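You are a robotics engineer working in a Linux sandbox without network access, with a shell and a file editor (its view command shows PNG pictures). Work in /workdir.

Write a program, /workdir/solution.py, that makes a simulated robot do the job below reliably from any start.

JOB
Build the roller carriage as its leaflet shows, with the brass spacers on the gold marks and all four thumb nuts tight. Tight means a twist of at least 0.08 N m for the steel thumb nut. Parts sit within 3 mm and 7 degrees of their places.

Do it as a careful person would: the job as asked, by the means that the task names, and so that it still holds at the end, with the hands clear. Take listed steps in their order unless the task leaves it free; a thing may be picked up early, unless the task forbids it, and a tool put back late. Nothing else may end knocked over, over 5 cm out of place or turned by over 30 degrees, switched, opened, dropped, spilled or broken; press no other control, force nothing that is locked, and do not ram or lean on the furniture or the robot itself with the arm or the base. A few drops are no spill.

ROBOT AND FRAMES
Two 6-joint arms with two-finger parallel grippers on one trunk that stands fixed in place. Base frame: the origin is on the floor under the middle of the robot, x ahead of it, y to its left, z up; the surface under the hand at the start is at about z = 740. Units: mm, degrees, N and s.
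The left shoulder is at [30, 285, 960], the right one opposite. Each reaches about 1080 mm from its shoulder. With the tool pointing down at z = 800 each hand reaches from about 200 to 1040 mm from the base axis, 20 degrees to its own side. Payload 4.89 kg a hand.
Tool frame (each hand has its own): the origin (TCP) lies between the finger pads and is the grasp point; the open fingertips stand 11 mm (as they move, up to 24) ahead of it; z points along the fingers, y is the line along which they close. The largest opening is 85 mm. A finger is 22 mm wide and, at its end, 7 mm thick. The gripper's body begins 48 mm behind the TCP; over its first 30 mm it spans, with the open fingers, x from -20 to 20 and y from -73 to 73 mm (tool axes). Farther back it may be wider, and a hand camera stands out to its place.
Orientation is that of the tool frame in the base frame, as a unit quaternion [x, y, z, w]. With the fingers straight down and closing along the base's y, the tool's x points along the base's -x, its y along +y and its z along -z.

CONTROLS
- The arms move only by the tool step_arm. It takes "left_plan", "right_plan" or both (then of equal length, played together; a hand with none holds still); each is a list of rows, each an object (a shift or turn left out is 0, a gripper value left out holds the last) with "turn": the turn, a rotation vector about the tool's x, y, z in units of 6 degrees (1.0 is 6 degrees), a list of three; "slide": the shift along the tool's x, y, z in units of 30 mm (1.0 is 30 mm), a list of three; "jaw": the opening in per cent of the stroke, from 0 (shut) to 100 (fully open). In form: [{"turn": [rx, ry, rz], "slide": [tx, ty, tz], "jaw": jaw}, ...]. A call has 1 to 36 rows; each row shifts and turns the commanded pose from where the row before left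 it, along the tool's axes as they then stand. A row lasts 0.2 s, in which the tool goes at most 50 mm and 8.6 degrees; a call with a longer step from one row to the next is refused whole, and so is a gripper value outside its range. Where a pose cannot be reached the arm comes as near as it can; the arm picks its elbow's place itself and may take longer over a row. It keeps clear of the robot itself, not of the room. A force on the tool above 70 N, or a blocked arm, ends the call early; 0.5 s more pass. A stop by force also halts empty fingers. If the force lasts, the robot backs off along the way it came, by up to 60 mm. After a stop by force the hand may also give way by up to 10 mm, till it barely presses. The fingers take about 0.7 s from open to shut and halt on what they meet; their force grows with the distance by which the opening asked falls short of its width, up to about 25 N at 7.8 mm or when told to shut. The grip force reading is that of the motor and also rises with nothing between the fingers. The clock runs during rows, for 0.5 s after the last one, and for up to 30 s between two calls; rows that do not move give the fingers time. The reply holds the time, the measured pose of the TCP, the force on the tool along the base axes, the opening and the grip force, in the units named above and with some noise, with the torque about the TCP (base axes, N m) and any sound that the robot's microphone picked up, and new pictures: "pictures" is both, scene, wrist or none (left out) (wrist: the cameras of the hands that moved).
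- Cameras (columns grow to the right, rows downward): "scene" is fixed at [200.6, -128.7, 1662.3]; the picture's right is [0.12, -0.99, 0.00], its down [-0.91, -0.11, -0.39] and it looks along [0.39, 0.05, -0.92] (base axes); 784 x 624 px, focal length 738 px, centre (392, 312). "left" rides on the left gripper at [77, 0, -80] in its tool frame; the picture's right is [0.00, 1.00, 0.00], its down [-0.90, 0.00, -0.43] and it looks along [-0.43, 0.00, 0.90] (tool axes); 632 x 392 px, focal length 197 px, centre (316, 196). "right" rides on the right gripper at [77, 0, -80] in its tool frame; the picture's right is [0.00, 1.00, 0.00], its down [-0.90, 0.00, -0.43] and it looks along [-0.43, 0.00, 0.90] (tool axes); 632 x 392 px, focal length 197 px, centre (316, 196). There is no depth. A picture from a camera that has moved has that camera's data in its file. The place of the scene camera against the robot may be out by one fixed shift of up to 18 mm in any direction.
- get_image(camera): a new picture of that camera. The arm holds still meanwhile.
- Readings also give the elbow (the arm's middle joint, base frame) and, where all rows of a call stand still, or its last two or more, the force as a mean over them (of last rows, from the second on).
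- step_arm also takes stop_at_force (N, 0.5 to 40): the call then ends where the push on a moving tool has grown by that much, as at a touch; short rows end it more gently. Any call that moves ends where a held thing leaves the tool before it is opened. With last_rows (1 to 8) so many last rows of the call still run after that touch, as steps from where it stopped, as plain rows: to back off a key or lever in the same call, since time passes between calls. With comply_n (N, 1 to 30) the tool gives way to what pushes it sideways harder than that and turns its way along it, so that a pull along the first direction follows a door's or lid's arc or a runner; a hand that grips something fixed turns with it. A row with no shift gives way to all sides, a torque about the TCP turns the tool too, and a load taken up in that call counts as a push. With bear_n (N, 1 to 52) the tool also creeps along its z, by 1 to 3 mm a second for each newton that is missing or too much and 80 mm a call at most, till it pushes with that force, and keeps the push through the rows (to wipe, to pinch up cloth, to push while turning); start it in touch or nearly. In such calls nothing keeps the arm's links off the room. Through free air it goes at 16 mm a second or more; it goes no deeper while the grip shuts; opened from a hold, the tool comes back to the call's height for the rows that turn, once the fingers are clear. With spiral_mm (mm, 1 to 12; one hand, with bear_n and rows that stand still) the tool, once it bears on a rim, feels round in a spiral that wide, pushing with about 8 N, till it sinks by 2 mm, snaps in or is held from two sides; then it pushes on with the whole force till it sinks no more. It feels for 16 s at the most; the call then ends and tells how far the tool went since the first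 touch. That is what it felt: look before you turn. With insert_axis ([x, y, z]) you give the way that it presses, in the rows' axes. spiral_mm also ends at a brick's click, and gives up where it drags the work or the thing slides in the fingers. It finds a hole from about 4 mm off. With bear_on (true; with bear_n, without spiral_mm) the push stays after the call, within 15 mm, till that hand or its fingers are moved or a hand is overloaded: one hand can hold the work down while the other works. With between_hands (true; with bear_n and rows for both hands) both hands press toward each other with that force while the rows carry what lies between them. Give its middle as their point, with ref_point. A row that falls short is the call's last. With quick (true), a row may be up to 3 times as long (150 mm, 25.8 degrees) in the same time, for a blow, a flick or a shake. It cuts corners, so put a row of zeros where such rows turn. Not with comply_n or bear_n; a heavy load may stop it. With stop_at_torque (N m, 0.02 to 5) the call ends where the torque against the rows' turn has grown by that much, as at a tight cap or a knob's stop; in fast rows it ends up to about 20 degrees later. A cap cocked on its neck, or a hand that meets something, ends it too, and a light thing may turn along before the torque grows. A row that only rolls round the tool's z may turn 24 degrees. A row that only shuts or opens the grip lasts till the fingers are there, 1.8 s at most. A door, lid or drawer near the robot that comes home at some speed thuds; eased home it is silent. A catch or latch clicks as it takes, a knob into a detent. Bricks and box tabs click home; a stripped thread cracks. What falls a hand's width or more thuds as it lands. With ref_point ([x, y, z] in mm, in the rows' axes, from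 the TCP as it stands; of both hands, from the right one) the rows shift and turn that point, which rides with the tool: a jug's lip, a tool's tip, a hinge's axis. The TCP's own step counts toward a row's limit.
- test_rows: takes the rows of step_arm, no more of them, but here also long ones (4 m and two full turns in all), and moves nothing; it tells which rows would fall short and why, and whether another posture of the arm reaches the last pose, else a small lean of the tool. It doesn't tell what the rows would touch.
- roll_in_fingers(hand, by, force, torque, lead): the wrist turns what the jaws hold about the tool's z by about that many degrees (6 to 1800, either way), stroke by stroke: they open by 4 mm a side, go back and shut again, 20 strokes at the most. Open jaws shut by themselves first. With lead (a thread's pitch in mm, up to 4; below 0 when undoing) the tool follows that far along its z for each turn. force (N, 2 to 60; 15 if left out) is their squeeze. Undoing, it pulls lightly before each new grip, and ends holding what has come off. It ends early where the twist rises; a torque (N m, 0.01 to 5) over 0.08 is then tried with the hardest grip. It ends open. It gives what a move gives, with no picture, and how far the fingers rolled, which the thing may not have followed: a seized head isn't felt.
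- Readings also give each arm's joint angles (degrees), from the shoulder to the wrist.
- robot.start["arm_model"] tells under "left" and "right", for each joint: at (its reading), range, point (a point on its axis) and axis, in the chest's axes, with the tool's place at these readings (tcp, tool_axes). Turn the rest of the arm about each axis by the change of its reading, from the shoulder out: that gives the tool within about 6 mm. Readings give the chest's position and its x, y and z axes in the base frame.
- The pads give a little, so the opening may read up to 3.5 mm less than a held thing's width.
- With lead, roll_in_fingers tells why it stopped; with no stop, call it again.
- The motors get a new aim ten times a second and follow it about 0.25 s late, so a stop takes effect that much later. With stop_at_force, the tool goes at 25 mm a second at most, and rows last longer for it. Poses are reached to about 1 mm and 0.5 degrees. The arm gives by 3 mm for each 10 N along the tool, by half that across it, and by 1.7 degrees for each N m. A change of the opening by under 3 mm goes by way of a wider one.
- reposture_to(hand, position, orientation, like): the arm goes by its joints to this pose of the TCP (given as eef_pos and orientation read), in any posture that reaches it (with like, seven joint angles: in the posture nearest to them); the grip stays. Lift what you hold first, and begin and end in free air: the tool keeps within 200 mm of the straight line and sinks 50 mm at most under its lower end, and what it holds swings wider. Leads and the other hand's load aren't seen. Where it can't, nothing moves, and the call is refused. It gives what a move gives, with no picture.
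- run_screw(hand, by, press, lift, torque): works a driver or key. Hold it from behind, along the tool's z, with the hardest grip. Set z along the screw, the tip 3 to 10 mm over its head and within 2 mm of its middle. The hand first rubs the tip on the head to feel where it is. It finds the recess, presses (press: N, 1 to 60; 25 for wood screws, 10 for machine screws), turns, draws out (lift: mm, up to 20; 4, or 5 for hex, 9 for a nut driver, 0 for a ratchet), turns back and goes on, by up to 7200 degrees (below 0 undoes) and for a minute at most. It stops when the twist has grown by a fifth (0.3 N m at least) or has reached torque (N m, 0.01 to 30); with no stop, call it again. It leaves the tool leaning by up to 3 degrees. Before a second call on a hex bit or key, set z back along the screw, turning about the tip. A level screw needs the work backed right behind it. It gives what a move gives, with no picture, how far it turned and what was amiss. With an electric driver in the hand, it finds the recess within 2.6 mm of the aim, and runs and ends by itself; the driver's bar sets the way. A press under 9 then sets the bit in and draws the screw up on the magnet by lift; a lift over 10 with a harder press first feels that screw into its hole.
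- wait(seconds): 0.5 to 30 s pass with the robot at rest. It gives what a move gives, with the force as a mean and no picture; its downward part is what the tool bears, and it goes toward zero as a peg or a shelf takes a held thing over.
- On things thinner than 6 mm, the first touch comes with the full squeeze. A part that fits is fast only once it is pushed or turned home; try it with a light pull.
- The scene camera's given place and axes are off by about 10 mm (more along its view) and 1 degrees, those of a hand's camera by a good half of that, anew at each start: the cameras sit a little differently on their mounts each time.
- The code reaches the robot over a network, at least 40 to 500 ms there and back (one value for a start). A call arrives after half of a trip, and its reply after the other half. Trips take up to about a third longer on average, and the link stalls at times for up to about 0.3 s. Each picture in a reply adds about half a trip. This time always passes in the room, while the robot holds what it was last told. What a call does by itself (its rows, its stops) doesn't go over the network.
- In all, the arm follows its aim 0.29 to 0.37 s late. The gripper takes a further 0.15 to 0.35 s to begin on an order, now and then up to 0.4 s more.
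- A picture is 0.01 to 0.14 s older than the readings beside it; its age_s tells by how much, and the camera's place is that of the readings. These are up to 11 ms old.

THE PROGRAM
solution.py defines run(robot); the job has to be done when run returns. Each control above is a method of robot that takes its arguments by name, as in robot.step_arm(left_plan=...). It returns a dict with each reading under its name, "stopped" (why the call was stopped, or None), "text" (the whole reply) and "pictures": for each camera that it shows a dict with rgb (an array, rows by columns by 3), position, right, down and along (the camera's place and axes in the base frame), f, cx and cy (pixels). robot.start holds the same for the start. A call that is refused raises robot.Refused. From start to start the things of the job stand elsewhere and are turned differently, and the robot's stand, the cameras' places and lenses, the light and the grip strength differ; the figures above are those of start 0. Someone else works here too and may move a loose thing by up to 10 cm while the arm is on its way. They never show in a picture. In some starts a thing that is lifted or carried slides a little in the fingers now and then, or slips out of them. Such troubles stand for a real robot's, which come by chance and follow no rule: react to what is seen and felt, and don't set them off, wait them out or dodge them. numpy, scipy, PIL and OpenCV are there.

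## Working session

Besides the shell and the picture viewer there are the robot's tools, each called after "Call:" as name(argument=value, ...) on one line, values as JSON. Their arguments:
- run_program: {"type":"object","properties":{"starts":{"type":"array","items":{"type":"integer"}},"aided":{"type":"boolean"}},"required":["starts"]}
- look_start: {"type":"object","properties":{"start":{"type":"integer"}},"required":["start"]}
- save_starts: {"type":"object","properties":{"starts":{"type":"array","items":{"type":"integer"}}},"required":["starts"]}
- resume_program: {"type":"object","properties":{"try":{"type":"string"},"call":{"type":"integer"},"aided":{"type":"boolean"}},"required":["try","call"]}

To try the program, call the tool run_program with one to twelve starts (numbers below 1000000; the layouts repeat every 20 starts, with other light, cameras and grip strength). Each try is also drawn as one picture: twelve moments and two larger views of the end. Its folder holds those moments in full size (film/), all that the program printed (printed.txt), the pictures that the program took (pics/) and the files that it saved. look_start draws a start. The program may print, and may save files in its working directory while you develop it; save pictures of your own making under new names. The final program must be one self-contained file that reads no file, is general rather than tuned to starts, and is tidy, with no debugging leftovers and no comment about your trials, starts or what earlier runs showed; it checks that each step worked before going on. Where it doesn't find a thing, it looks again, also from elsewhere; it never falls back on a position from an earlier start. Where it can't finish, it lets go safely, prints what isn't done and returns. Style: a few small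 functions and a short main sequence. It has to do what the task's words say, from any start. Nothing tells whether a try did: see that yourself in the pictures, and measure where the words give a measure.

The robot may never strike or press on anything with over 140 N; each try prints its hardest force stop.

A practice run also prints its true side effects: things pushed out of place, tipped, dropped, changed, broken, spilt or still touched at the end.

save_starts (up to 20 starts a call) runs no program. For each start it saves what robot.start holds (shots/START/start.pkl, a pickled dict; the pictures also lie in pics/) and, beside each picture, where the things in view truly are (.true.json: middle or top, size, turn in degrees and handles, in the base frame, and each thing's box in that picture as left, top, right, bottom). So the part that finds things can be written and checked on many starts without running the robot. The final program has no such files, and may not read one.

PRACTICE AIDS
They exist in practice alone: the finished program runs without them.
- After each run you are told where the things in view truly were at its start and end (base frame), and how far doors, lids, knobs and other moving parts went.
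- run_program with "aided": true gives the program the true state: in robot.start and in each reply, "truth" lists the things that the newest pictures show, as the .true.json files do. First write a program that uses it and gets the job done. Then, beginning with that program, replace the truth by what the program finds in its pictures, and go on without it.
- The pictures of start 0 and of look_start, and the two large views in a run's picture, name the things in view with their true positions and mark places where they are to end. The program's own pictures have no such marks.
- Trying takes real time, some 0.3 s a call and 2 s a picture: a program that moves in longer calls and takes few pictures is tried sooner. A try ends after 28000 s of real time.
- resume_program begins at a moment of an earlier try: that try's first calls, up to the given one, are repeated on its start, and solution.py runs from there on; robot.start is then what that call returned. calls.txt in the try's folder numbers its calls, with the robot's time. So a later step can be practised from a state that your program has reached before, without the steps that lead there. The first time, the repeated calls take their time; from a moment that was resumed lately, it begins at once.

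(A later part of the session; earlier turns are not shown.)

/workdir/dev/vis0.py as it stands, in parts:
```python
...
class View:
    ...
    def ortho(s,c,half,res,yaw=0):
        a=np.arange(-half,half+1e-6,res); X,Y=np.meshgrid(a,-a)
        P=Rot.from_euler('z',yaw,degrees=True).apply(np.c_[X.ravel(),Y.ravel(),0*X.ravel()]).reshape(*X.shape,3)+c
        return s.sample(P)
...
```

Call:
run_program(starts=[1,6,12,13], aided=true)

```text
start 1: the program ran to its end; ended at 88 s after 49 calls; force stops 0; side effects: none; picture: runs/008_start1/film.png
truly, at the start (base frame, mm): black carriage plate middle [610.0, 7.0, 770.0], turned -60.0 degrees; round spacer middle [520.0, -185.0, 746.0], turned -1.0 degrees; white guide roller middle [410.0, -164.0, 746.0], turned 90.0 degrees; round spacer middle [451.0, 83.0, 746.0], turned -25.0 degrees; white guide roller middle [310.0, -46.0, 746.0], turned 16.0 degrees; brass spacer middle [502.0, 57.0, 746.0], turned 93.0 degrees; white guide roller middle [579.0, -277.0, 746.0], turned -74.0 degrees; brass spacer middle [677.0, -105.0, 746.0], turned 164.0 degrees; white guide roller middle [518.0, -80.0, 746.0], turned -117.0 degrees; orange bridge bar middle [363.0, 35.0, 744.0], turned -133.0 degrees; orange bridge bar middle [728.0, -113.0, 744.0], turned 138.0 degrees; steel thumb nut middle [281.0, -1.0, 747.0], turned -110.0 degrees; steel thumb nut middle [532.0, 127.0, 747.0], turned 119.0 degrees; steel thumb nut middle [550.0, -144.0, 747.0], turned 121.0 degrees; steel thumb nut middle [788.0, -158.0, 747.0], turned 61.0 degrees; roller carriage leaflet middle [787.0, 177.0, 873.0], turned -29.0 degrees
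truly, at the end (base frame, mm): black carriage plate middle [610.0, 7.0, 770.0], turned -60.0 degrees; round spacer middle [520.0, -185.0, 746.0], turned -1.0 degrees; white guide roller middle [410.0, -164.0, 746.0], turned 90.0 degrees; round spacer middle [451.0, 83.0, 746.0], turned -25.0 degrees; white guide roller middle [310.0, -46.0, 746.0], turned 16.0 degrees; brass spacer middle [502.0, 57.0, 746.0], turned 93.0 degrees; white guide roller middle [579.0, -277.0, 746.0], turned -74.0 degrees; brass spacer middle [677.0, -105.0, 746.0], turned 164.0 degrees; white guide roller middle [518.0, -80.0, 746.0], turned -117.0 degrees; orange bridge bar middle [363.0, 35.0, 744.0], turned -133.0 degrees; orange bridge bar middle [728.0, -113.0, 744.0], turned 138.0 degrees; steel thumb nut middle [281.0, -1.0, 747.0], turned -110.0 degrees; steel thumb nut middle [532.0, 127.0, 747.0], turned 119.0 degrees; steel thumb nut middle [550.0, -144.0, 747.0], turned 121.0 degrees; steel thumb nut middle [788.0, -158.0, 747.0], turned 61.0 degrees; flat spares box inner wall middle [720.0, -296.0, 741.0], turned to 0.0 degrees (shut 90.0, open 0.0)
truly, parts that move: flat spares box inner wall turns from 90 (shut) to 0 (open) degrees: 0 at the start, 0 to 0 on the way, 0 at the end; flat spares box left front ear turns from 90 (shut) to 0 (open) degrees: -0 at the start, -0 to -0 on the way, -0 at the end
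5.0 l park [ 340.  420. 1100.] rt1.9 -> [ 339.5  418.7 1100.4] rot [-0.11 -0.23  0.  ] F [0.2, 0.2, 0.1] M [-0.01, -0.01, -0.02] w 85.2 g 0.1 stop None
[-28.6, -35.4, 0.0, 120.2, 84.9, 89.8, -28.6] [-151.1, 295.5, 1305.6]
rt 99.13822102546692

start 6: the program ran to its end; ended at 88 s after 49 calls; force stops 0; side effects: none; picture: runs/008_start6/film.png
truly, at the start (base frame, mm): black carriage plate middle [632.0, -19.0, 770.0], turned -27.0 degrees; round spacer middle [362.0, 90.0, 746.0], turned 77.0 degrees; white guide roller middle [493.0, 43.0, 746.0], turned 106.0 degrees; round spacer middle [551.0, -94.0, 746.0], turned 20.0 degrees; white guide roller middle [473.0, 136.0, 746.0], turned 48.0 degrees; brass spacer middle [595.0, -228.0, 746.0], turned -98.0 degrees; white guide roller middle [645.0, -269.0, 746.0], turned 166.0 degrees; brass spacer middle [575.0, 91.0, 746.0], turned -40.0 degrees; white guide roller middle [700.0, -182.0, 746.0], turned 138.0 degrees; orange bridge bar middle [317.0, -46.0, 744.0], turned -126.0 degrees; orange bridge bar middle [489.0, -215.0, 744.0], turned -163.0 degrees; steel thumb nut middle [836.0, -117.0, 747.0], turned -118.0 degrees; steel thumb nut middle [387.0, -139.0, 747.0], turned -16.0 degrees; steel thumb nut middle [535.0, -172.0, 747.0], turned -35.0 degrees; steel thumb nut middle [489.0, -120.0, 747.0], turned 160.0 degrees; roller carriage leaflet middle [799.0, 166.0, 873.0], turned -45.0 degrees
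truly, at the end (base frame, mm): black carriage plate middle [632.0, -19.0, 770.0], turned -27.0 degrees; round spacer middle [362.0, 90.0, 746.0], turned 77.0 degrees; white guide roller middle [493.0, 43.0, 746.0], turned 106.0 degrees; round spacer middle [551.0, -94.0, 746.0], turned 20.0 degrees; white guide roller middle [473.0, 136.0, 746.0], turned 48.0 degrees; brass spacer middle [595.0, -228.0, 746.0], turned -98.0 degrees; white guide roller middle [645.0, -269.0, 746.0], turned 166.0 degrees; brass spacer middle [575.0, 91.0, 746.0], turned -40.0 degrees; white guide roller middle [700.0, -182.0, 746.0], turned 138.0 degrees; orange bridge bar middle [317.0, -46.0, 744.0], turned -126.0 degrees; orange bridge bar middle [489.0, -215.0, 744.0], turned -163.0 degrees; steel thumb nut middle [792.0, -74.0, 747.0], turned -130.0 degrees; steel thumb nut middle [387.0, -139.0, 747.0], turned -16.0 degrees; steel thumb nut middle [535.0, -172.0, 747.0], turned -35.0 degrees; steel thumb nut middle [489.0, -120.0, 747.0], turned 160.0 degrees; flat spares box inner wall middle [720.0, -296.0, 741.0], turned to 0.0 degrees (shut 90.0, open 0.0)
truly, parts that move: flat spares box right front ear turns from 90 (shut) to 0 (open) degrees: -0 at the start, -0 to -0 on the way, -0 at the end; flat spares box inner wall turns from 90 (shut) to 0 (open) degrees: 0 at the start, 0 to 0 on the way, 0 at the end; flat spares box left front ear turns from 90 (shut) to 0 (open) degrees: -0 at the start, -0 to -0 on the way, -0 at the end
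5.0 l park [ 340.  420. 1100.] rt1.9 -> [ 338.3  421.  1101.6] rot [-0.23 -0.34  0.  ] F [-0.2, 0.7, 0.7] M [0.0, -0.02, 0.01] w 84.9 g 0.0 stop None
[-29.3, -35.6, 0.0, 120.1, 84.6, 89.7, -29.3] [-150.4, 291.8, 1306.4]
51.0 r close [ 489. -120.  790.] -> [ 485.4 -123.   790.9] rot [ 0.11  0.02 -0.08] F [-0.4, -0.6, 0.9] M [0.01, 0.01, 0.02] w 36.0 g 0.1 stop None
58.8 r close [317. -46. 790.] -> [321.5 -44.8 788.5] rot [-0.29 -0.15 -0.  ] F [0.1, 0.2, 0.0] M [-0.04, 0.01, -0.04] w 37.9 g 0.0 stop None
63.5 r close [362.  90. 790.] -> [355.6  90.5 787.9] rot [0.11 0.02 0.15] F [-0.4, 0.2, 0.5] M [0.01, -0.01, -0.02] w 31.8 g 0.0 stop None
66.5 r above [493.  43. 834.] -> [496.1  40.6 835. ] rot [0.09 0.13 0.04] F [-0.2, 0.3, 0.2] M [-0.04, 0.02, -0.01] w 48.0 g 0.0 stop None
76.5 r above [551. -94. 834.] -> [552.9 -92.4 837.8] rot [-0.23 -0.04  0.04] F [-0.1, 0.9, -0.1] M [0.01, 0.03, 0.01] w 31.9 g 0.1 stop None
83.0 r close [ 595. -228.  790.] -> [ 594.9 -224.   786.8] rot [ 0.25 -0.07  0.04] F [-1.3, -0.2, -0.4] M [0.0, 0.03, -0.02] w 33.2 g 0.0 stop None
rt 94.09452557563782

start 12: the program ran to its end; ended at 87 s after 50 calls; force stops 0; side effects: none; picture: runs/008_start12/film.png
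truly, at the start (base frame, mm): black carriage plate middle [575.0, -82.0, 770.0], turned -111.0 degrees; round spacer middle [702.0, 102.0, 746.0], turned 175.0 degrees; white guide roller middle [453.0, -45.0, 746.0], turned 62.0 degrees; round spacer middle [638.0, 124.0, 746.0], turned 117.0 degrees; white guide roller middle [382.0, 89.0, 746.0], turned 15.0 degrees; brass spacer middle [431.0, 111.0, 746.0], turned 74.0 degrees; white guide roller middle [400.0, -144.0, 746.0], turned -60.0 degrees; brass spacer middle [463.0, -151.0, 746.0], turned -32.0 degrees; white guide roller middle [649.0, -205.0, 746.0], turned 143.0 degrees; orange bridge bar middle [542.0, 50.0, 744.0], turned -69.0 degrees; orange bridge bar middle [458.0, -209.0, 744.0], turned -77.0 degrees; steel thumb nut middle [397.0, -7.0, 747.0], turned 128.0 degrees; steel thumb nut middle [326.0, 36.0, 747.0], turned -48.0 degrees; steel thumb nut middle [509.0, -281.0, 747.0], turned -121.0 degrees; steel thumb nut middle [677.0, -296.0, 747.0], turned 64.0 degrees; flat spares box inner wall middle [450.0, -369.0, 741.0], turned to 0.0 degrees (shut 90.0, open 0.0)
truly, at the end (base frame, mm): black carriage plate middle [575.0, -82.0, 770.0], turned -111.0 degrees; round spacer middle [702.0, 102.0, 746.0], turned 175.0 degrees; white guide roller middle [453.0, -45.0, 746.0], turned 62.0 degrees; round spacer middle [638.0, 124.0, 746.0], turned 117.0 degrees; white guide roller middle [382.0, 89.0, 746.0], turned 15.0 degrees; brass spacer middle [431.0, 111.0, 746.0], turned 74.0 degrees; white guide roller middle [400.0, -144.0, 746.0], turned -60.0 degrees; brass spacer middle [463.0, -151.0, 746.0], turned -32.0 degrees; white guide roller middle [649.0, -205.0, 746.0], turned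 143.0 degrees; orange bridge bar middle [542.0, 50.0, 744.0], turned -69.0 degrees; orange bridge bar middle [458.0, -209.0, 744.0], turned -77.0 degrees; steel thumb nut middle [397.0, -7.0, 747.0], turned 128.0 degrees; steel thumb nut middle [326.0, 36.0, 747.0], turned -48.0 degrees; steel thumb nut middle [509.0, -281.0, 747.0], turned -121.0 degrees; steel thumb nut middle [677.0, -296.0, 747.0], turned 64.0 degrees; flat spares box inner wall middle [450.0, -369.0, 741.0], turned to 0.0 degrees (shut 90.0, open 0.0)
truly, parts that move: flat spares box inner wall turns from 90 (shut) to 0 (open) degrees: 0 at the start, 0 to 0 on the way, 0 at the end
4.8 l park [ 340.  420. 1100.] rt1.8 -> [ 338.8  419.3 1098.9] rot [-0.23 -0.23  0.  ] F [-0.2, 0.1, 0.1] M [-0.01, -0.07, -0.01] w 85.4 g 0.1 stop None
[-28.8, -35.5, 0.0, 120.4, 85.0, 89.8, -28.8] [-153.9, 293.8, 1304.4]
rt 93.4968581199646

start 13: the program ran to its end; ended at 79 s after 45 calls; force stops 0; side effects: none; picture: runs/008_start13/film.png
truly, at the start (base frame, mm): black carriage plate middle [323.0, 33.0, 770.0], turned -10.0 degrees; round spacer middle [354.0, 196.0, 746.0], turned 90.0 degrees; white guide roller middle [474.0, 102.0, 746.0], turned -87.0 degrees; round spacer middle [370.0, -88.0, 746.0], turned -12.0 degrees; white guide roller middle [563.0, -2.0, 746.0], turned 151.0 degrees; brass spacer middle [439.0, -3.0, 746.0], turned 68.0 degrees; white guide roller middle [575.0, -149.0, 746.0], turned 88.0 degrees; brass spacer middle [495.0, -31.0, 746.0], turned -47.0 degrees; white guide roller middle [516.0, -125.0, 746.0], turned 167.0 degrees; orange bridge bar middle [247.0, 191.0, 744.0], turned 145.0 degrees; orange bridge bar middle [354.0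, -128.0, 744.0], turned 87.0 degrees; steel thumb nut middle [486.0, 12.0, 747.0], turned 146.0 degrees; steel thumb nut middle [433.0, 46.0, 747.0], turned 150.0 degrees; steel thumb nut middle [220.0, -36.0, 747.0], turned 154.0 degrees; steel thumb nut middle [444.0, 150.0, 747.0], turned -103.0 degrees; roller carriage leaflet middle [740.0, -16.0, 873.0], turned -93.0 degrees
truly, at the end (base frame, mm): black carriage plate middle [323.0, 33.0, 770.0], turned -10.0 degrees; round spacer middle [354.0, 196.0, 746.0], turned 90.0 degrees; white guide roller middle [474.0, 102.0, 746.0], turned -87.0 degrees; round spacer middle [370.0, -88.0, 746.0], turned -12.0 degrees; white guide roller middle [563.0, -2.0, 746.0], turned 151.0 degrees; brass spacer middle [439.0, -3.0, 746.0], turned 68.0 degrees; white guide roller middle [575.0, -149.0, 746.0], turned 88.0 degrees; brass spacer middle [495.0, -31.0, 746.0], turned -47.0 degrees; white guide roller middle [516.0, -125.0, 746.0], turned 167.0 degrees; orange bridge bar middle [247.0, 191.0, 744.0], turned 145.0 degrees; orange bridge bar middle [354.0, -128.0, 744.0], turned 87.0 degrees; steel thumb nut middle [486.0, 12.0, 747.0], turned 146.0 degrees; steel thumb nut middle [433.0, 46.0, 747.0], turned 150.0 degrees; steel thumb nut middle [220.0, -36.0, 747.0], turned 154.0 degrees; steel thumb nut middle [444.0, 150.0, 747.0], turned -103.0 degrees; flat spares box left front ear middle [445.0, -320.0, 741.0], turned to -0.0 degrees (shut 90.0, open 0.0)
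truly, parts that move: flat spares box inner wall turns from 90 (shut) to 0 (open) degrees: 0 at the start, 0 to 0 on the way, 0 at the end; flat spares box left front ear turns from 90 (shut) to 0 (open) degrees: -0 at the start, -0 to -0 on the way, -0 at the end
4.5 l park [ 340.  420. 1100.] rt1.7 -> [ 341.9  417.9 1100.2] rot [-0.23 -0.23  0.  ] F [0.0, 0.3, 0.8] M [0.0, -0.02, 0.04] w 85.4 g 0.1 stop None
[-28.2, -35.0, 0.0, 120.0, 85.1, 89.7, -28.3] [-151.1, 298.5, 1307.5]
rt 88.50250935554504
```

Call:
run_program(starts=[2,3,4,5,9,11,16,18], aided=true)

```text
start 2: the program ran to its end; ended at 87 s after 42 calls; force stops 0; side effects: none; picture: runs/009_start2/film.png
truly, at the start (base frame, mm): black carriage plate middle [630.0, 73.0, 770.0], turned -142.0 degrees; round spacer middle [517.0, -57.0, 746.0], turned 43.0 degrees; white guide roller middle [721.0, 129.0, 746.0], turned 125.0 degrees; round spacer middle [494.0, 89.0, 746.0], turned -109.0 degrees; white guide roller middle [659.0, -120.0, 746.0], turned -84.0 degrees; brass spacer middle [711.0, -35.0, 746.0], turned 125.0 degrees; white guide roller middle [537.0, -106.0, 746.0], turned 54.0 degrees; brass spacer middle [752.0, -156.0, 746.0], turned 46.0 degrees; white guide roller middle [823.0, -76.0, 746.0], turned -39.0 degrees; orange bridge bar middle [558.0, 145.0, 744.0], turned 132.0 degrees; orange bridge bar middle [774.0, 34.0, 744.0], turned -180.0 degrees; steel thumb nut middle [494.0, 169.0, 747.0], turned -114.0 degrees; steel thumb nut middle [740.0, 205.0, 747.0], turned -17.0 degrees; steel thumb nut middle [538.0, -25.0, 747.0], turned -5.0 degrees; steel thumb nut middle [685.0, 167.0, 747.0], turned 66.0 degrees; roller carriage leaflet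 middle [902.0, 270.0, 873.0], turned -39.0 degrees
truly, at the end (base frame, mm): black carriage plate middle [630.0, 73.0, 770.0], turned -142.0 degrees; round spacer middle [517.0, -57.0, 746.0], turned 43.0 degrees; white guide roller middle [721.0, 129.0, 746.0], turned 125.0 degrees; round spacer middle [494.0, 89.0, 746.0], turned -109.0 degrees; white guide roller middle [659.0, -120.0, 746.0], turned -84.0 degrees; brass spacer middle [711.0, -35.0, 746.0], turned 125.0 degrees; white guide roller middle [537.0, -106.0, 746.0], turned 54.0 degrees; brass spacer middle [752.0, -156.0, 746.0], turned 46.0 degrees; white guide roller middle [823.0, -76.0, 746.0], turned -39.0 degrees; orange bridge bar middle [558.0, 145.0, 744.0], turned 132.0 degrees; orange bridge bar middle [774.0, 34.0, 744.0], turned -180.0 degrees; steel thumb nut middle [494.0, 169.0, 747.0], turned -114.0 degrees; steel thumb nut middle [740.0, 205.0, 747.0], turned -17.0 degrees; steel thumb nut middle [538.0, -25.0, 747.0], turned -5.0 degrees; steel thumb nut middle [685.0, 167.0, 747.0], turned 66.0 degrees; flat spares box inner wall middle [826.0, -190.0, 741.0], turned to 0.0 degrees (shut 90.0, open 0.0)
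truly, parts that move: flat spares box inner wall turns from 90 (shut) to 0 (open) degrees: 0 at the start, 0 to 0 on the way, 0 at the end
4.8 l park [ 340.  420. 1100.] rt1.3 -> [ 341.2  418.  1099.6] rot [-0.23 -0.23  0.  ] F [0.6, 0.9, -0.4] M [-0.03, -0.01, 0.01] w 85.2 g 0.0 stop None
[-28.3, -35.1, 0.0, 120.2, 85.2, 89.8, -28.3] [-151.3, 300.0, 1307.7]
83.9 r close [ 752. -156.  790.] -> [ 749.5 -157.4  794.2] rot [-0.02  0.11  0.15] F [-0.6, -0.3, -0.5] M [0.02, 0.02, -0.02] w 32.8 g 0.1 stop None
rt 87.09975457191467

start 3: the program ran to its end; ended at 91 s after 50 calls; force stops 0; side effects: none; picture: runs/009_start3/film.png
truly, at the start (base frame, mm): black carriage plate middle [564.0, 65.0, 770.0], turned -53.0 degrees; round spacer middle [488.0, 304.0, 746.0], turned -146.0 degrees; white guide roller middle [310.0, 39.0, 746.0], turned 135.0 degrees; round spacer middle [490.0, -51.0, 746.0], turned 38.0 degrees; white guide roller middle [451.0, 130.0, 746.0], turned 142.0 degrees; brass spacer middle [642.0, 154.0, 746.0], turned -4.0 degrees; white guide roller middle [618.0, -106.0, 746.0], turned 110.0 degrees; brass spacer middle [635.0, -15.0, 746.0], turned -120.0 degrees; white guide roller middle [703.0, 85.0, 746.0], turned -101.0 degrees; orange bridge bar middle [426.0, -1.0, 744.0], turned -56.0 degrees; orange bridge bar middle [498.0, -141.0, 744.0], turned -60.0 degrees; steel thumb nut middle [348.0, 66.0, 747.0], turned -20.0 degrees; steel thumb nut middle [521.0, 231.0, 747.0], turned -110.0 degrees; steel thumb nut middle [674.0, -45.0, 747.0], turned -7.0 degrees; steel thumb nut middle [542.0, -198.0, 747.0], turned 168.0 degrees; flat spares box inner wall middle [685.0, -190.0, 741.0], turned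 to 0.0 degrees (shut 90.0, open 0.0)
truly, at the end (base frame, mm): black carriage plate middle [564.0, 65.0, 770.0], turned -53.0 degrees; round spacer middle [488.0, 304.0, 746.0], turned -146.0 degrees; white guide roller middle [310.0, 39.0, 746.0], turned 135.0 degrees; round spacer middle [490.0, -51.0, 746.0], turned 38.0 degrees; white guide roller middle [451.0, 130.0, 746.0], turned 142.0 degrees; brass spacer middle [642.0, 154.0, 746.0], turned -4.0 degrees; white guide roller middle [618.0, -106.0, 746.0], turned 110.0 degrees; brass spacer middle [635.0, -15.0, 746.0], turned -120.0 degrees; white guide roller middle [703.0, 85.0, 746.0], turned -101.0 degrees; orange bridge bar middle [426.0, -1.0, 744.0], turned -56.0 degrees; orange bridge bar middle [554.0, -62.0, 744.0], turned -61.0 degrees; steel thumb nut middle [348.0, 66.0, 747.0], turned -20.0 degrees; steel thumb nut middle [521.0, 231.0, 747.0], turned -110.0 degrees; steel thumb nut middle [674.0, -45.0, 747.0], turned -7.0 degrees; steel thumb nut middle [542.0, -198.0, 747.0], turned 168.0 degrees; flat spares box inner wall middle [685.0, -190.0, 741.0], turned to 0.0 degrees (shut 90.0, open 0.0)
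truly, parts that move: flat spares box inner wall turns from 90 (shut) to 0 (open) degrees: 0 at the start, 0 to 0 on the way, 0 at the end
5.0 l park [ 340.  420. 1100.] rt1.7 -> [ 339.4  420.8 1098.2] rot [-0.23 -0.23  0.  ] F [-0.1, -0.2, -0.8] M [0.02, -0.03, -0.01] w 85.3 g 0.0 stop None
[-29.1, -35.5, 0.0, 120.5, 85.1, 89.7, -29.1] [-150.8, 294.7, 1307.8]
rt 94.61922788619995

start 4: the program ran to its end; ended at 91 s after 54 calls; force stops 0; side effects: none; picture: runs/009_start4/film.png
truly, at the start (base frame, mm): black carriage plate middle [690.0, -38.0, 770.0], turned 146.0 degrees; round spacer middle [487.0, 61.0, 746.0], turned 60.0 degrees; white guide roller middle [535.0, -127.0, 746.0], turned -14.0 degrees; round spacer middle [720.0, -184.0, 746.0], turned -67.0 degrees; white guide roller middle [393.0, 39.0, 746.0], turned -92.0 degrees; brass spacer middle [666.0, -259.0, 746.0], turned -151.0 degrees; white guide roller middle [616.0, -213.0, 746.0], turned -140.0 degrees; brass spacer middle [428.0, -67.0, 746.0], turned 44.0 degrees; white guide roller middle [596.0, 66.0, 746.0], turned 68.0 degrees; orange bridge bar middle [478.0, 137.0, 744.0], turned 161.0 degrees; orange bridge bar middle [893.0, -117.0, 744.0], turned 134.0 degrees; steel thumb nut middle [468.0, -6.0, 747.0], turned 9.0 degrees; steel thumb nut middle [583.0, 240.0, 747.0], turned 110.0 degrees; steel thumb nut middle [625.0, 122.0, 747.0], turned -102.0 degrees; steel thumb nut middle [513.0, 21.0, 747.0], turned 13.0 degrees; flat spares box inner wall middle [756.0, -261.0, 741.0], turned to 0.0 degrees (shut 90.0, open 0.0)
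truly, at the end (base frame, mm): black carriage plate middle [690.0, -38.0, 770.0], turned 146.0 degrees; round spacer middle [487.0, 61.0, 746.0], turned 60.0 degrees; white guide roller middle [535.0, -127.0, 746.0], turned -14.0 degrees; round spacer middle [720.0, -184.0, 746.0], turned -67.0 degrees; white guide roller middle [393.0, 39.0, 746.0], turned -92.0 degrees; brass spacer middle [666.0, -259.0, 746.0], turned -151.0 degrees; white guide roller middle [616.0, -213.0, 746.0], turned -140.0 degrees; brass spacer middle [428.0, -67.0, 746.0], turned 44.0 degrees; white guide roller middle [596.0, 66.0, 746.0], turned 68.0 degrees; orange bridge bar middle [478.0, 137.0, 744.0], turned 161.0 degrees; orange bridge bar middle [893.0, -117.0, 744.0], turned 134.0 degrees; steel thumb nut middle [468.0, -6.0, 747.0], turned 9.0 degrees; steel thumb nut middle [583.0, 240.0, 747.0], turned 110.0 degrees; steel thumb nut middle [625.0, 122.0, 747.0], turned -102.0 degrees; steel thumb nut middle [513.0, 21.0, 747.0], turned 13.0 degrees; flat spares box inner wall middle [756.0, -261.0, 741.0], turned to 0.0 degrees (shut 90.0, open 0.0)
truly, parts that move: flat spares box inner wall turns from 90 (shut) to 0 (open) degrees: 0 at the start, 0 to 0 on the way, 0 at the end; flat spares box left front ear turns from 90 (shut) to 0 (open) degrees: -0 at the start, -0 to -0 on the way, -0 at the end
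4.9 l park [ 340.  420. 1100.] rt1.8 -> [ 340.6  419.6 1099.4] rot [-0.23 -0.23  0.  ] F [0.1, -0.8, -0.1] M [0.03, 0.0, 0.01] w 85.0 g 0.0 stop None
[-28.7, -35.2, 0.0, 120.2, 85.1, 89.7, -28.7] [-152.3, 295.4, 1306.5]
rt 96.7901976108551

start 5: the program ran to its end; ended at 107 s after 51 calls; force stops 0; side effects: none; picture: runs/009_start5/film.png
truly, at the start (base frame, mm): black carriage plate middle [755.0, -6.0, 770.0], turned 80.0 degrees; round spacer middle [478.0, 10.0, 746.0], turned 33.0 degrees; white guide roller middle [584.0, 86.0, 746.0], turned 78.0 degrees; round spacer middle [389.0, -16.0, 746.0], turned 25.0 degrees; white guide roller middle [487.0, 108.0, 746.0], turned -130.0 degrees; brass spacer middle [622.0, -242.0, 746.0], turned 84.0 degrees; white guide roller middle [556.0, -54.0, 746.0], turned -142.0 degrees; brass spacer middle [541.0, 30.0, 746.0], turned 108.0 degrees; white guide roller middle [676.0, -107.0, 746.0], turned 162.0 degrees; orange bridge bar middle [555.0, -141.0, 744.0], turned 27.0 degrees; orange bridge bar middle [723.0, -211.0, 744.0], turned -72.0 degrees; steel thumb nut middle [631.0, 207.0, 747.0], turned 93.0 degrees; steel thumb nut middle [615.0, 292.0, 747.0], turned 17.0 degrees; steel thumb nut middle [707.0, 122.0, 747.0], turned -74.0 degrees; steel thumb nut middle [911.0, -143.0, 747.0], turned -109.0 degrees; roller carriage leaflet middle [903.0, 189.0, 873.0], turned -50.0 degrees
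truly, at the end (base frame, mm): black carriage plate middle [755.0, -6.0, 770.0], turned 80.0 degrees; round spacer middle [478.0, 10.0, 746.0], turned 33.0 degrees; white guide roller middle [584.0, 86.0, 746.0], turned 78.0 degrees; round spacer middle [389.0, -16.0, 746.0], turned 25.0 degrees; white guide roller middle [487.0, 108.0, 746.0], turned -130.0 degrees; brass spacer middle [622.0, -242.0, 746.0], turned 84.0 degrees; white guide roller middle [556.0, -54.0, 746.0], turned -142.0 degrees; brass spacer middle [541.0, 30.0, 746.0], turned 108.0 degrees; white guide roller middle [676.0, -107.0, 746.0], turned 162.0 degrees; orange bridge bar middle [555.0, -141.0, 744.0], turned 27.0 degrees; orange bridge bar middle [723.0, -211.0, 744.0], turned -72.0 degrees; steel thumb nut middle [631.0, 207.0, 747.0], turned 93.0 degrees; steel thumb nut middle [615.0, 292.0, 747.0], turned 17.0 degrees; steel thumb nut middle [707.0, 122.0, 747.0], turned -74.0 degrees; steel thumb nut middle [911.0, -143.0, 747.0], turned -109.0 degrees; flat spares box inner wall middle [826.0, -261.0, 741.0], turned to 0.0 degrees (shut 90.0, open 0.0)
truly, parts that move: flat spares box inner wall turns from 90 (shut) to 0 (open) degrees: 0 at the start, 0 to 0 on the way, 0 at the end; flat spares box left front ear turns from 90 (shut) to 0 (open) degrees: -0 at the start, -0 to -0 on the way, -0 at the end
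5.0 l park [ 340.  420. 1100.] rt1.6 -> [ 340.   419.7 1099.1] rot [-0.11 -0.23  0.  ] F [-0.1, 0.3, 0.1] M [-0.02, -0.03, 0.01] w 85.0 g 0.0 stop None
[-28.7, -35.3, 0.0, 120.3, 85.2, 89.8, -28.7] [-154.1, 296.4, 1309.2]
38.8 r survey [ 567.58928571 -106.80357143  900.        ] -> [ 561.3 -101.   896.2] rot [ 0.25 -0.77 -2.05] F [0.0, -0.6, 0.5] M [0.0, 0.01, 0.03] w 0.3 g 27.4 stop None
93.5 r close [ 911. -143.  790.] -> [ 909.  -139.4  788.7] rot [0.09 0.13 0.15] F [-0.1, -0.9, 0.0] M [-0.01, -0.02, 0.02] w 36.3 g 0.1 stop None
rt 103.44433164596558

start 9: the program ran to its end; ended at 90 s after 49 calls; force stops 0; side effects: none; picture: runs/009_start9/film.png
truly, at the start (base frame, mm): black carriage plate middle [670.0, -39.0, 770.0], turned -8.0 degrees; round spacer middle [554.0, -83.0, 746.0], turned 68.0 degrees; white guide roller middle [430.0, -138.0, 746.0], turned 45.0 degrees; round spacer middle [517.0, -51.0, 746.0], turned 171.0 degrees; white guide roller middle [555.0, 42.0, 746.0], turned 163.0 degrees; brass spacer middle [582.0, -199.0, 746.0], turned -170.0 degrees; white guide roller middle [523.0, -183.0, 746.0], turned -161.0 degrees; brass spacer middle [593.0, -128.0, 746.0], turned 31.0 degrees; white guide roller middle [484.0, 64.0, 746.0], turned -44.0 degrees; orange bridge bar middle [513.0, 168.0, 744.0], turned -90.0 degrees; orange bridge bar middle [671.0, -268.0, 744.0], turned -15.0 degrees; steel thumb nut middle [588.0, 85.0, 747.0], turned 113.0 degrees; steel thumb nut middle [429.0, 118.0, 747.0], turned 6.0 degrees; steel thumb nut middle [834.0, -66.0, 747.0], turned 121.0 degrees; steel thumb nut middle [693.0, -178.0, 747.0], turned 64.0 degrees; flat spares box right front ear middle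 [725.0, -364.0, 741.0], turned to -0.0 degrees (shut 90.0, open 0.0)
truly, at the end (base frame, mm): black carriage plate middle [670.0, -39.0, 770.0], turned -8.0 degrees; round spacer middle [554.0, -83.0, 746.0], turned 68.0 degrees; white guide roller middle [430.0, -138.0, 746.0], turned 45.0 degrees; round spacer middle [517.0, -51.0, 746.0], turned 171.0 degrees; white guide roller middle [555.0, 42.0, 746.0], turned 163.0 degrees; brass spacer middle [582.0, -199.0, 746.0], turned -170.0 degrees; white guide roller middle [523.0, -183.0, 746.0], turned -161.0 degrees; brass spacer middle [593.0, -128.0, 746.0], turned 31.0 degrees; white guide roller middle [484.0, 64.0, 746.0], turned -44.0 degrees; orange bridge bar middle [513.0, 168.0, 744.0], turned -90.0 degrees; orange bridge bar middle [671.0, -268.0, 744.0], turned -15.0 degrees; steel thumb nut middle [588.0, 85.0, 747.0], turned 113.0 degrees; steel thumb nut middle [429.0, 118.0, 747.0], turned 6.0 degrees; steel thumb nut middle [834.0, -66.0, 747.0], turned 121.0 degrees; steel thumb nut middle [693.0, -178.0, 747.0], turned 64.0 degrees; flat spares box inner wall middle [756.0, -261.0, 741.0], turned to 0.0 degrees (shut 90.0, open 0.0)
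truly, parts that move: flat spares box right front ear turns from 90 (shut) to 0 (open) degrees: -0 at the start, -0 to -0 on the way, -0 at the end; flat spares box inner wall turns from 90 (shut) to 0 (open) degrees: 0 at the start, 0 to 0 on the way, 0 at the end; flat spares box left front ear turns from 90 (shut) to 0 (open) degrees: -0 at the start, -0 to -0 on the way, -0 at the end
6.0 l park [ 340.  420. 1100.] rt2.2 -> [ 339.8  422.  1101.8] rot [0. 0. 0.] F [0.2, -0.7, -0.1] M [0.01, 0.0, 0.03] w 85.5 g 0.1 stop None
[-29.1, -35.2, 0.0, 119.8, 84.7, 90.0, -29.1] [-150.7, 295.8, 1307.1]
11.0 r over [ 600.    0. 1100.] -> [ 600.7    5.7 1101.9] rot [-0.21  0.08 -0.15] F [0.4, 0.8, 0.1] M [0.01, -0.01, 0.01] w 0.0 g 19.1 stop None
14.5 r cal [725. -39. 940.] -> [729.2 -43.7 938.4] rot [ 0.34 -0.34  0.  ] F [0.2, 0.0, -0.2] M [0.04, -0.01, -0.02] w 0.0 g 19.7 stop None
17.1 r cal [ 660.67622716 -121.23178984  860.        ] -> [ 655.2 -121.1  861.6] rot [-0.06  0.41  0.1 ] F [-0.5, -0.3, 0.3] M [0.0, 0.02, -0.02] w 0.0 g 19.7 stop None
36.6 r survey [ 534.5        -151.83928571  900.        ] -> [ 536.7 -153.5  895.6] rot [ 0.17 -0.32  0.04] F [0.4, 0.8, 0.4] M [-0.01, 0.03, 0.01] w 0.0 g 19.7 stop None
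44.9 r survey [ 662.         -148.08928571  900.        ] -> [ 658.  -147.7  901.5] rot [-0.45 -0.08  0.15] F [0.0, -0.6, -0.8] M [-0.03, 0.02, 0.01] w 0.0 g 19.4 stop None
50.6 r above [ 430. -138.  834.] -> [ 434.3 -133.5  833.9] rot [ 0.09  0.13 -0.3 ] F [0.0, -1.0, -0.3] M [0.02, 0.03, -0.04] w 48.0 g 0.2 stop None
57.6 r close [429. 118. 790.] -> [428.4 113.9 792.3] rot [-0.02  0.11  0.17] F [-0.1, -0.9, 0.2] M [-0.03, -0.04, -0.04] w 35.6 g 0.0 stop None
63.2 r close [513. 168. 790.] -> [509.5 172.6 787.8] rot [ 0.    0.   -0.23] F [-0.5, 0.2, 0.0] M [0.04, -0.03, 0.0] w 38.1 g 0.1 stop None
82.9 r close [ 671. -268.  790.] -> [ 675.7 -270.5  791.4] rot [ 0.07 -0.09  0.05] F [-1.1, -0.3, -0.7] M [0.02, 0.0, 0.02] w 38.1 g 0.2 stop None
rt 92.36593413352966

start 11: the program ran to its end; ended at 72 s after 42 calls; force stops 0; side effects: none; picture: runs/009_start11/film.png
truly, at the start (base frame, mm): black carriage plate middle [662.0, 15.0, 770.0], turned -46.0 degrees; round spacer middle [619.0, 184.0, 746.0], turned 23.0 degrees; white guide roller middle [472.0, -87.0, 746.0], turned -109.0 degrees; round spacer middle [530.0, 62.0, 746.0], turned 24.0 degrees; white guide roller middle [538.0, -57.0, 746.0], turned 21.0 degrees; brass spacer middle [936.0, -58.0, 746.0], turned 12.0 degrees; white guide roller middle [782.0, 83.0, 746.0], turned 75.0 degrees; brass spacer middle [628.0, -98.0, 746.0], turned 31.0 degrees; white guide roller middle [730.0, -111.0, 746.0], turned -82.0 degrees; orange bridge bar middle [455.0, 10.0, 744.0], turned 93.0 degrees; orange bridge bar middle [813.0, -176.0, 744.0], turned -53.0 degrees; steel thumb nut middle [736.0, -46.0, 747.0], turned -130.0 degrees; steel thumb nut middle [631.0, 129.0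, 747.0], turned 85.0 degrees; steel thumb nut middle [746.0, 115.0, 747.0], turned 124.0 degrees; steel thumb nut middle [589.0, -143.0, 747.0], turned -101.0 degrees; roller carriage leaflet middle [907.0, 222.0, 873.0], turned -57.0 degrees
truly, at the end (base frame, mm): black carriage plate middle [662.0, 15.0, 770.0], turned -46.0 degrees; round spacer middle [619.0, 184.0, 746.0], turned 23.0 degrees; white guide roller middle [472.0, -87.0, 746.0], turned -109.0 degrees; round spacer middle [530.0, 62.0, 746.0], turned 24.0 degrees; white guide roller middle [538.0, -57.0, 746.0], turned 21.0 degrees; brass spacer middle [936.0, -58.0, 746.0], turned 12.0 degrees; white guide roller middle [782.0, 83.0, 746.0], turned 75.0 degrees; brass spacer middle [628.0, -98.0, 746.0], turned 31.0 degrees; white guide roller middle [730.0, -111.0, 746.0], turned -82.0 degrees; orange bridge bar middle [455.0, 10.0, 744.0], turned 93.0 degrees; orange bridge bar middle [813.0, -176.0, 744.0], turned -53.0 degrees; steel thumb nut middle [736.0, -46.0, 747.0], turned -130.0 degrees; steel thumb nut middle [631.0, 129.0, 747.0], turned 85.0 degrees; steel thumb nut middle [746.0, 115.0, 747.0], turned 124.0 degrees; steel thumb nut middle [589.0, -143.0, 747.0], turned -101.0 degrees; flat spares box inner wall middle [826.0, -261.0, 741.0], turned to 0.0 degrees (shut 90.0, open 0.0)
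truly, parts that move: flat spares box inner wall turns from 90 (shut) to 0 (open) degrees: 0 at the start, 0 to 0 on the way, 0 at the end
4.4 l park [ 340.  420. 1100.] rt1.4 -> [ 339.   420.5 1099.6] rot [-0.23 -0.11  0.  ] F [-0.1, 0.5, -0.9] M [-0.02, 0.0, -0.01] w 85.0 g 0.0 stop None
[-29.1, -35.5, 0.0, 120.3, 84.9, 89.7, -29.1] [-152.0, 294.8, 1304.5]
rt 79.51017355918884

start 16: the program ran to its end; ended at 66 s after 40 calls; force stops 0; side effects: none; picture: runs/009_start16/film.png
truly, at the start (base frame, mm): black carriage plate middle [527.0, 74.0, 770.0], turned -45.0 degrees; round spacer middle [646.0, 58.0, 746.0], turned 141.0 degrees; white guide roller middle [378.0, -15.0, 746.0], turned 155.0 degrees; round spacer middle [258.0, 84.0, 746.0], turned 27.0 degrees; white guide roller middle [316.0, 102.0, 746.0], turned -64.0 degrees; brass spacer middle [481.0, 161.0, 746.0], turned -55.0 degrees; white guide roller middle [570.0, -104.0, 746.0], turned -148.0 degrees; brass spacer middle [450.0, -22.0, 746.0], turned 4.0 degrees; white guide roller middle [784.0, -13.0, 746.0], turned 139.0 degrees; orange bridge bar middle [378.0, 81.0, 744.0], turned -54.0 degrees; orange bridge bar middle [620.0, -20.0, 744.0], turned 89.0 degrees; steel thumb nut middle [577.0, 157.0, 747.0], turned -37.0 degrees; steel thumb nut middle [389.0, 213.0, 747.0], turned -111.0 degrees; steel thumb nut middle [521.0, 198.0, 747.0], turned -80.0 degrees; steel thumb nut middle [503.0, -44.0, 747.0], turned 128.0 degrees; roller carriage leaflet middle [739.0, 290.0, 873.0], turned -43.0 degrees
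truly, at the end (base frame, mm): black carriage plate middle [527.0, 74.0, 770.0], turned -45.0 degrees; round spacer middle [646.0, 58.0, 746.0], turned 141.0 degrees; white guide roller middle [378.0, -15.0, 746.0], turned 155.0 degrees; round spacer middle [259.0, 137.0, 746.0], turned 27.0 degrees; white guide roller middle [316.0, 102.0, 746.0], turned -64.0 degrees; brass spacer middle [481.0, 161.0, 746.0], turned -55.0 degrees; white guide roller middle [570.0, -104.0, 746.0], turned -148.0 degrees; brass spacer middle [450.0, -22.0, 746.0], turned 4.0 degrees; white guide roller middle [784.0, -13.0, 746.0], turned 139.0 degrees; orange bridge bar middle [378.0, 81.0, 744.0], turned -54.0 degrees; orange bridge bar middle [620.0, -20.0, 744.0], turned 89.0 degrees; steel thumb nut middle [577.0, 157.0, 747.0], turned -37.0 degrees; steel thumb nut middle [389.0, 213.0, 747.0], turned -111.0 degrees; steel thumb nut middle [521.0, 198.0, 747.0], turned -80.0 degrees; steel thumb nut middle [503.0, -44.0, 747.0], turned 128.0 degrees; flat spares box inner wall middle [685.0, -190.0, 741.0], turned to 0.0 degrees (shut 90.0, open 0.0)
truly, parts that move: flat spares box inner wall turns from 90 (shut) to 0 (open) degrees: 0 at the start, 0 to 0 on the way, 0 at the end; flat spares box left front ear turns from 90 (shut) to 0 (open) degrees: -0 at the start, -0 to -0 on the way, -0 at the end
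4.0 l park [ 340.  420. 1100.] rt1.4 -> [ 340.7  420.2 1099.3] rot [-0.11 -0.34  0.  ] F [-0.3, -1.5, -0.2] M [0.0, 0.0, -0.01] w 85.2 g 0.0 stop None
[-28.7, -35.2, 0.0, 120.3, 85.3, 89.8, -28.7] [-150.9, 295.5, 1308.6]
64.5 r above [ 570. -104.  834.] -> [ 570.7 -105.1  830.1] rot [ 0.15 -0.21 -0.08] F [-0.5, 1.0, -0.5] M [-0.04, 0.0, 0.01] w 47.9 g 0.0 stop None
rt 76.1649558544159

start 18: the program ran to its end; ended at 90 s after 47 calls; force stops 0; side effects: none; picture: runs/009_start18/film.png
truly, at the start (base frame, mm): black carriage plate middle [643.0, 32.0, 770.0], turned -51.0 degrees; round spacer middle [743.0, -96.0, 746.0], turned -146.0 degrees; white guide roller middle [536.0, 69.0, 746.0], turned -75.0 degrees; round spacer middle [754.0, 103.0, 746.0], turned 119.0 degrees; white guide roller middle [548.0, -66.0, 746.0], turned 71.0 degrees; brass spacer middle [844.0, -13.0, 746.0], turned 20.0 degrees; white guide roller middle [687.0, -107.0, 746.0], turned -151.0 degrees; brass spacer middle [443.0, -39.0, 746.0], turned -12.0 degrees; white guide roller middle [825.0, -68.0, 746.0], turned 0.0 degrees; orange bridge bar middle [478.0, 22.0, 744.0], turned 54.0 degrees; orange bridge bar middle [631.0, -175.0, 744.0], turned 62.0 degrees; steel thumb nut middle [510.0, 134.0, 747.0], turned -87.0 degrees; steel thumb nut middle [693.0, 118.0, 747.0], turned 57.0 degrees; steel thumb nut middle [872.0, -162.0, 747.0], turned -23.0 degrees; steel thumb nut middle [610.0, 147.0, 747.0], turned -56.0 degrees; flat spares box inner wall middle [826.0, -261.0, 741.0], turned to 0.0 degrees (shut 90.0, open 0.0)
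truly, at the end (base frame, mm): black carriage plate middle [643.0, 32.0, 770.0], turned -51.0 degrees; round spacer middle [743.0, -96.0, 746.0], turned -146.0 degrees; white guide roller middle [536.0, 69.0, 746.0], turned -75.0 degrees; round spacer middle [754.0, 103.0, 746.0], turned 119.0 degrees; white guide roller middle [548.0, -66.0, 746.0], turned 71.0 degrees; brass spacer middle [844.0, -13.0, 746.0], turned 20.0 degrees; white guide roller middle [687.0, -107.0, 746.0], turned -151.0 degrees; brass spacer middle [443.0, -39.0, 746.0], turned -12.0 degrees; white guide roller middle [825.0, -68.0, 746.0], turned 0.0 degrees; orange bridge bar middle [478.0, 22.0, 744.0], turned 54.0 degrees; orange bridge bar middle [631.0, -175.0, 744.0], turned 62.0 degrees; steel thumb nut middle [510.0, 134.0, 747.0], turned -87.0 degrees; steel thumb nut middle [693.0, 118.0, 747.0], turned 57.0 degrees; steel thumb nut middle [872.0, -162.0, 747.0], turned -23.0 degrees; steel thumb nut middle [610.0, 147.0, 747.0], turned -56.0 degrees; flat spares box inner wall middle [826.0, -261.0, 741.0], turned to 0.0 degrees (shut 90.0, open 0.0)
truly, parts that move: flat spares box inner wall turns from 90 (shut) to 0 (open) degrees: 0 at the start, 0 to 0 on the way, 0 at the end; flat spares box left front ear turns from 90 (shut) to 0 (open) degrees: -0 at the start, -0 to -0 on the way, -0 at the end
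5.1 l park [ 340.  420. 1100.] rt1.6 -> [ 340.   419.3 1096.6] rot [-0.11 -0.23  0.  ] F [0.6, 0.0, 1.0] M [-0.02, 0.0, 0.0] w 85.4 g 0.0 stop None
[-28.7, -35.4, 0.0, 120.7, 85.4, 89.8, -28.7] [-155.9, 295.7, 1307.3]
54.1 r close [443. -39. 790.] -> [441.5 -33.7 789.8] rot [-0.11 -0.02  0.04] F [0.2, -0.2, -0.1] M [-0.03, 0.0, -0.01] w 32.8 g 0.2 stop None
59.2 r close [478.  22. 790.] -> [480.3  15.7 792. ] rot [-0.07  0.14 -0.22] F [0.3, 0.2, -0.1] M [-0.01, 0.01, -0.06] w 37.9 g 0.1 stop None
87.2 r close [743. -96. 790.] -> [744.5 -92.  789.9] rot [ 0.04 -0.23  0.15] F [0.1, -0.1, 0.1] M [0.01, 0.03, 0.03] w 31.9 g 0.1 stop None
rt 92.37012147903442
```

```bash
cd /workdir
cat > dev/data.py <<'E'
import pickle,glob,numpy as np,re
RUNS=sorted(glob.glob('/workdir/runs/00[89]_start*'),key=lambda s:int(s.split('start')[1]))
def load(d):
    L=pickle.load(open(d+'/log.pkl','rb')); return L[:-1],L[-1][1]
def tile(ims,n,path='/workdir/v/a.png'):
    import cv2
    ims=[np.clip(i,0,255).astype(np.uint8) for i in ims]; ims=[np.dstack([i]*3) if i.ndim==2 else i for i in ims]
    ims+= [ims[0]*0]*(-len(ims)%n)
    cv2.imwrite(path,np.vstack([np.hstack(ims[i:i+n]) for i in range(0,len(ims),n)])[...,::-1])
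E
cat > dev/t1.py <<'E'
from vis0 import *; from data import *
ims=[]
for d in RUNS:
    L,T=load(d)
    for tag,r in [l for l in L if l[0] in('close','above')][:12]:
        v=View(r['pictures']['right']); p=np.r_[r['right_eef_pos'][:2],752]
        ims.append(v.ortho(p,30,.5))
tile(ims,12)
E
python3 dev/t1.py
```

```text
(no output)
```

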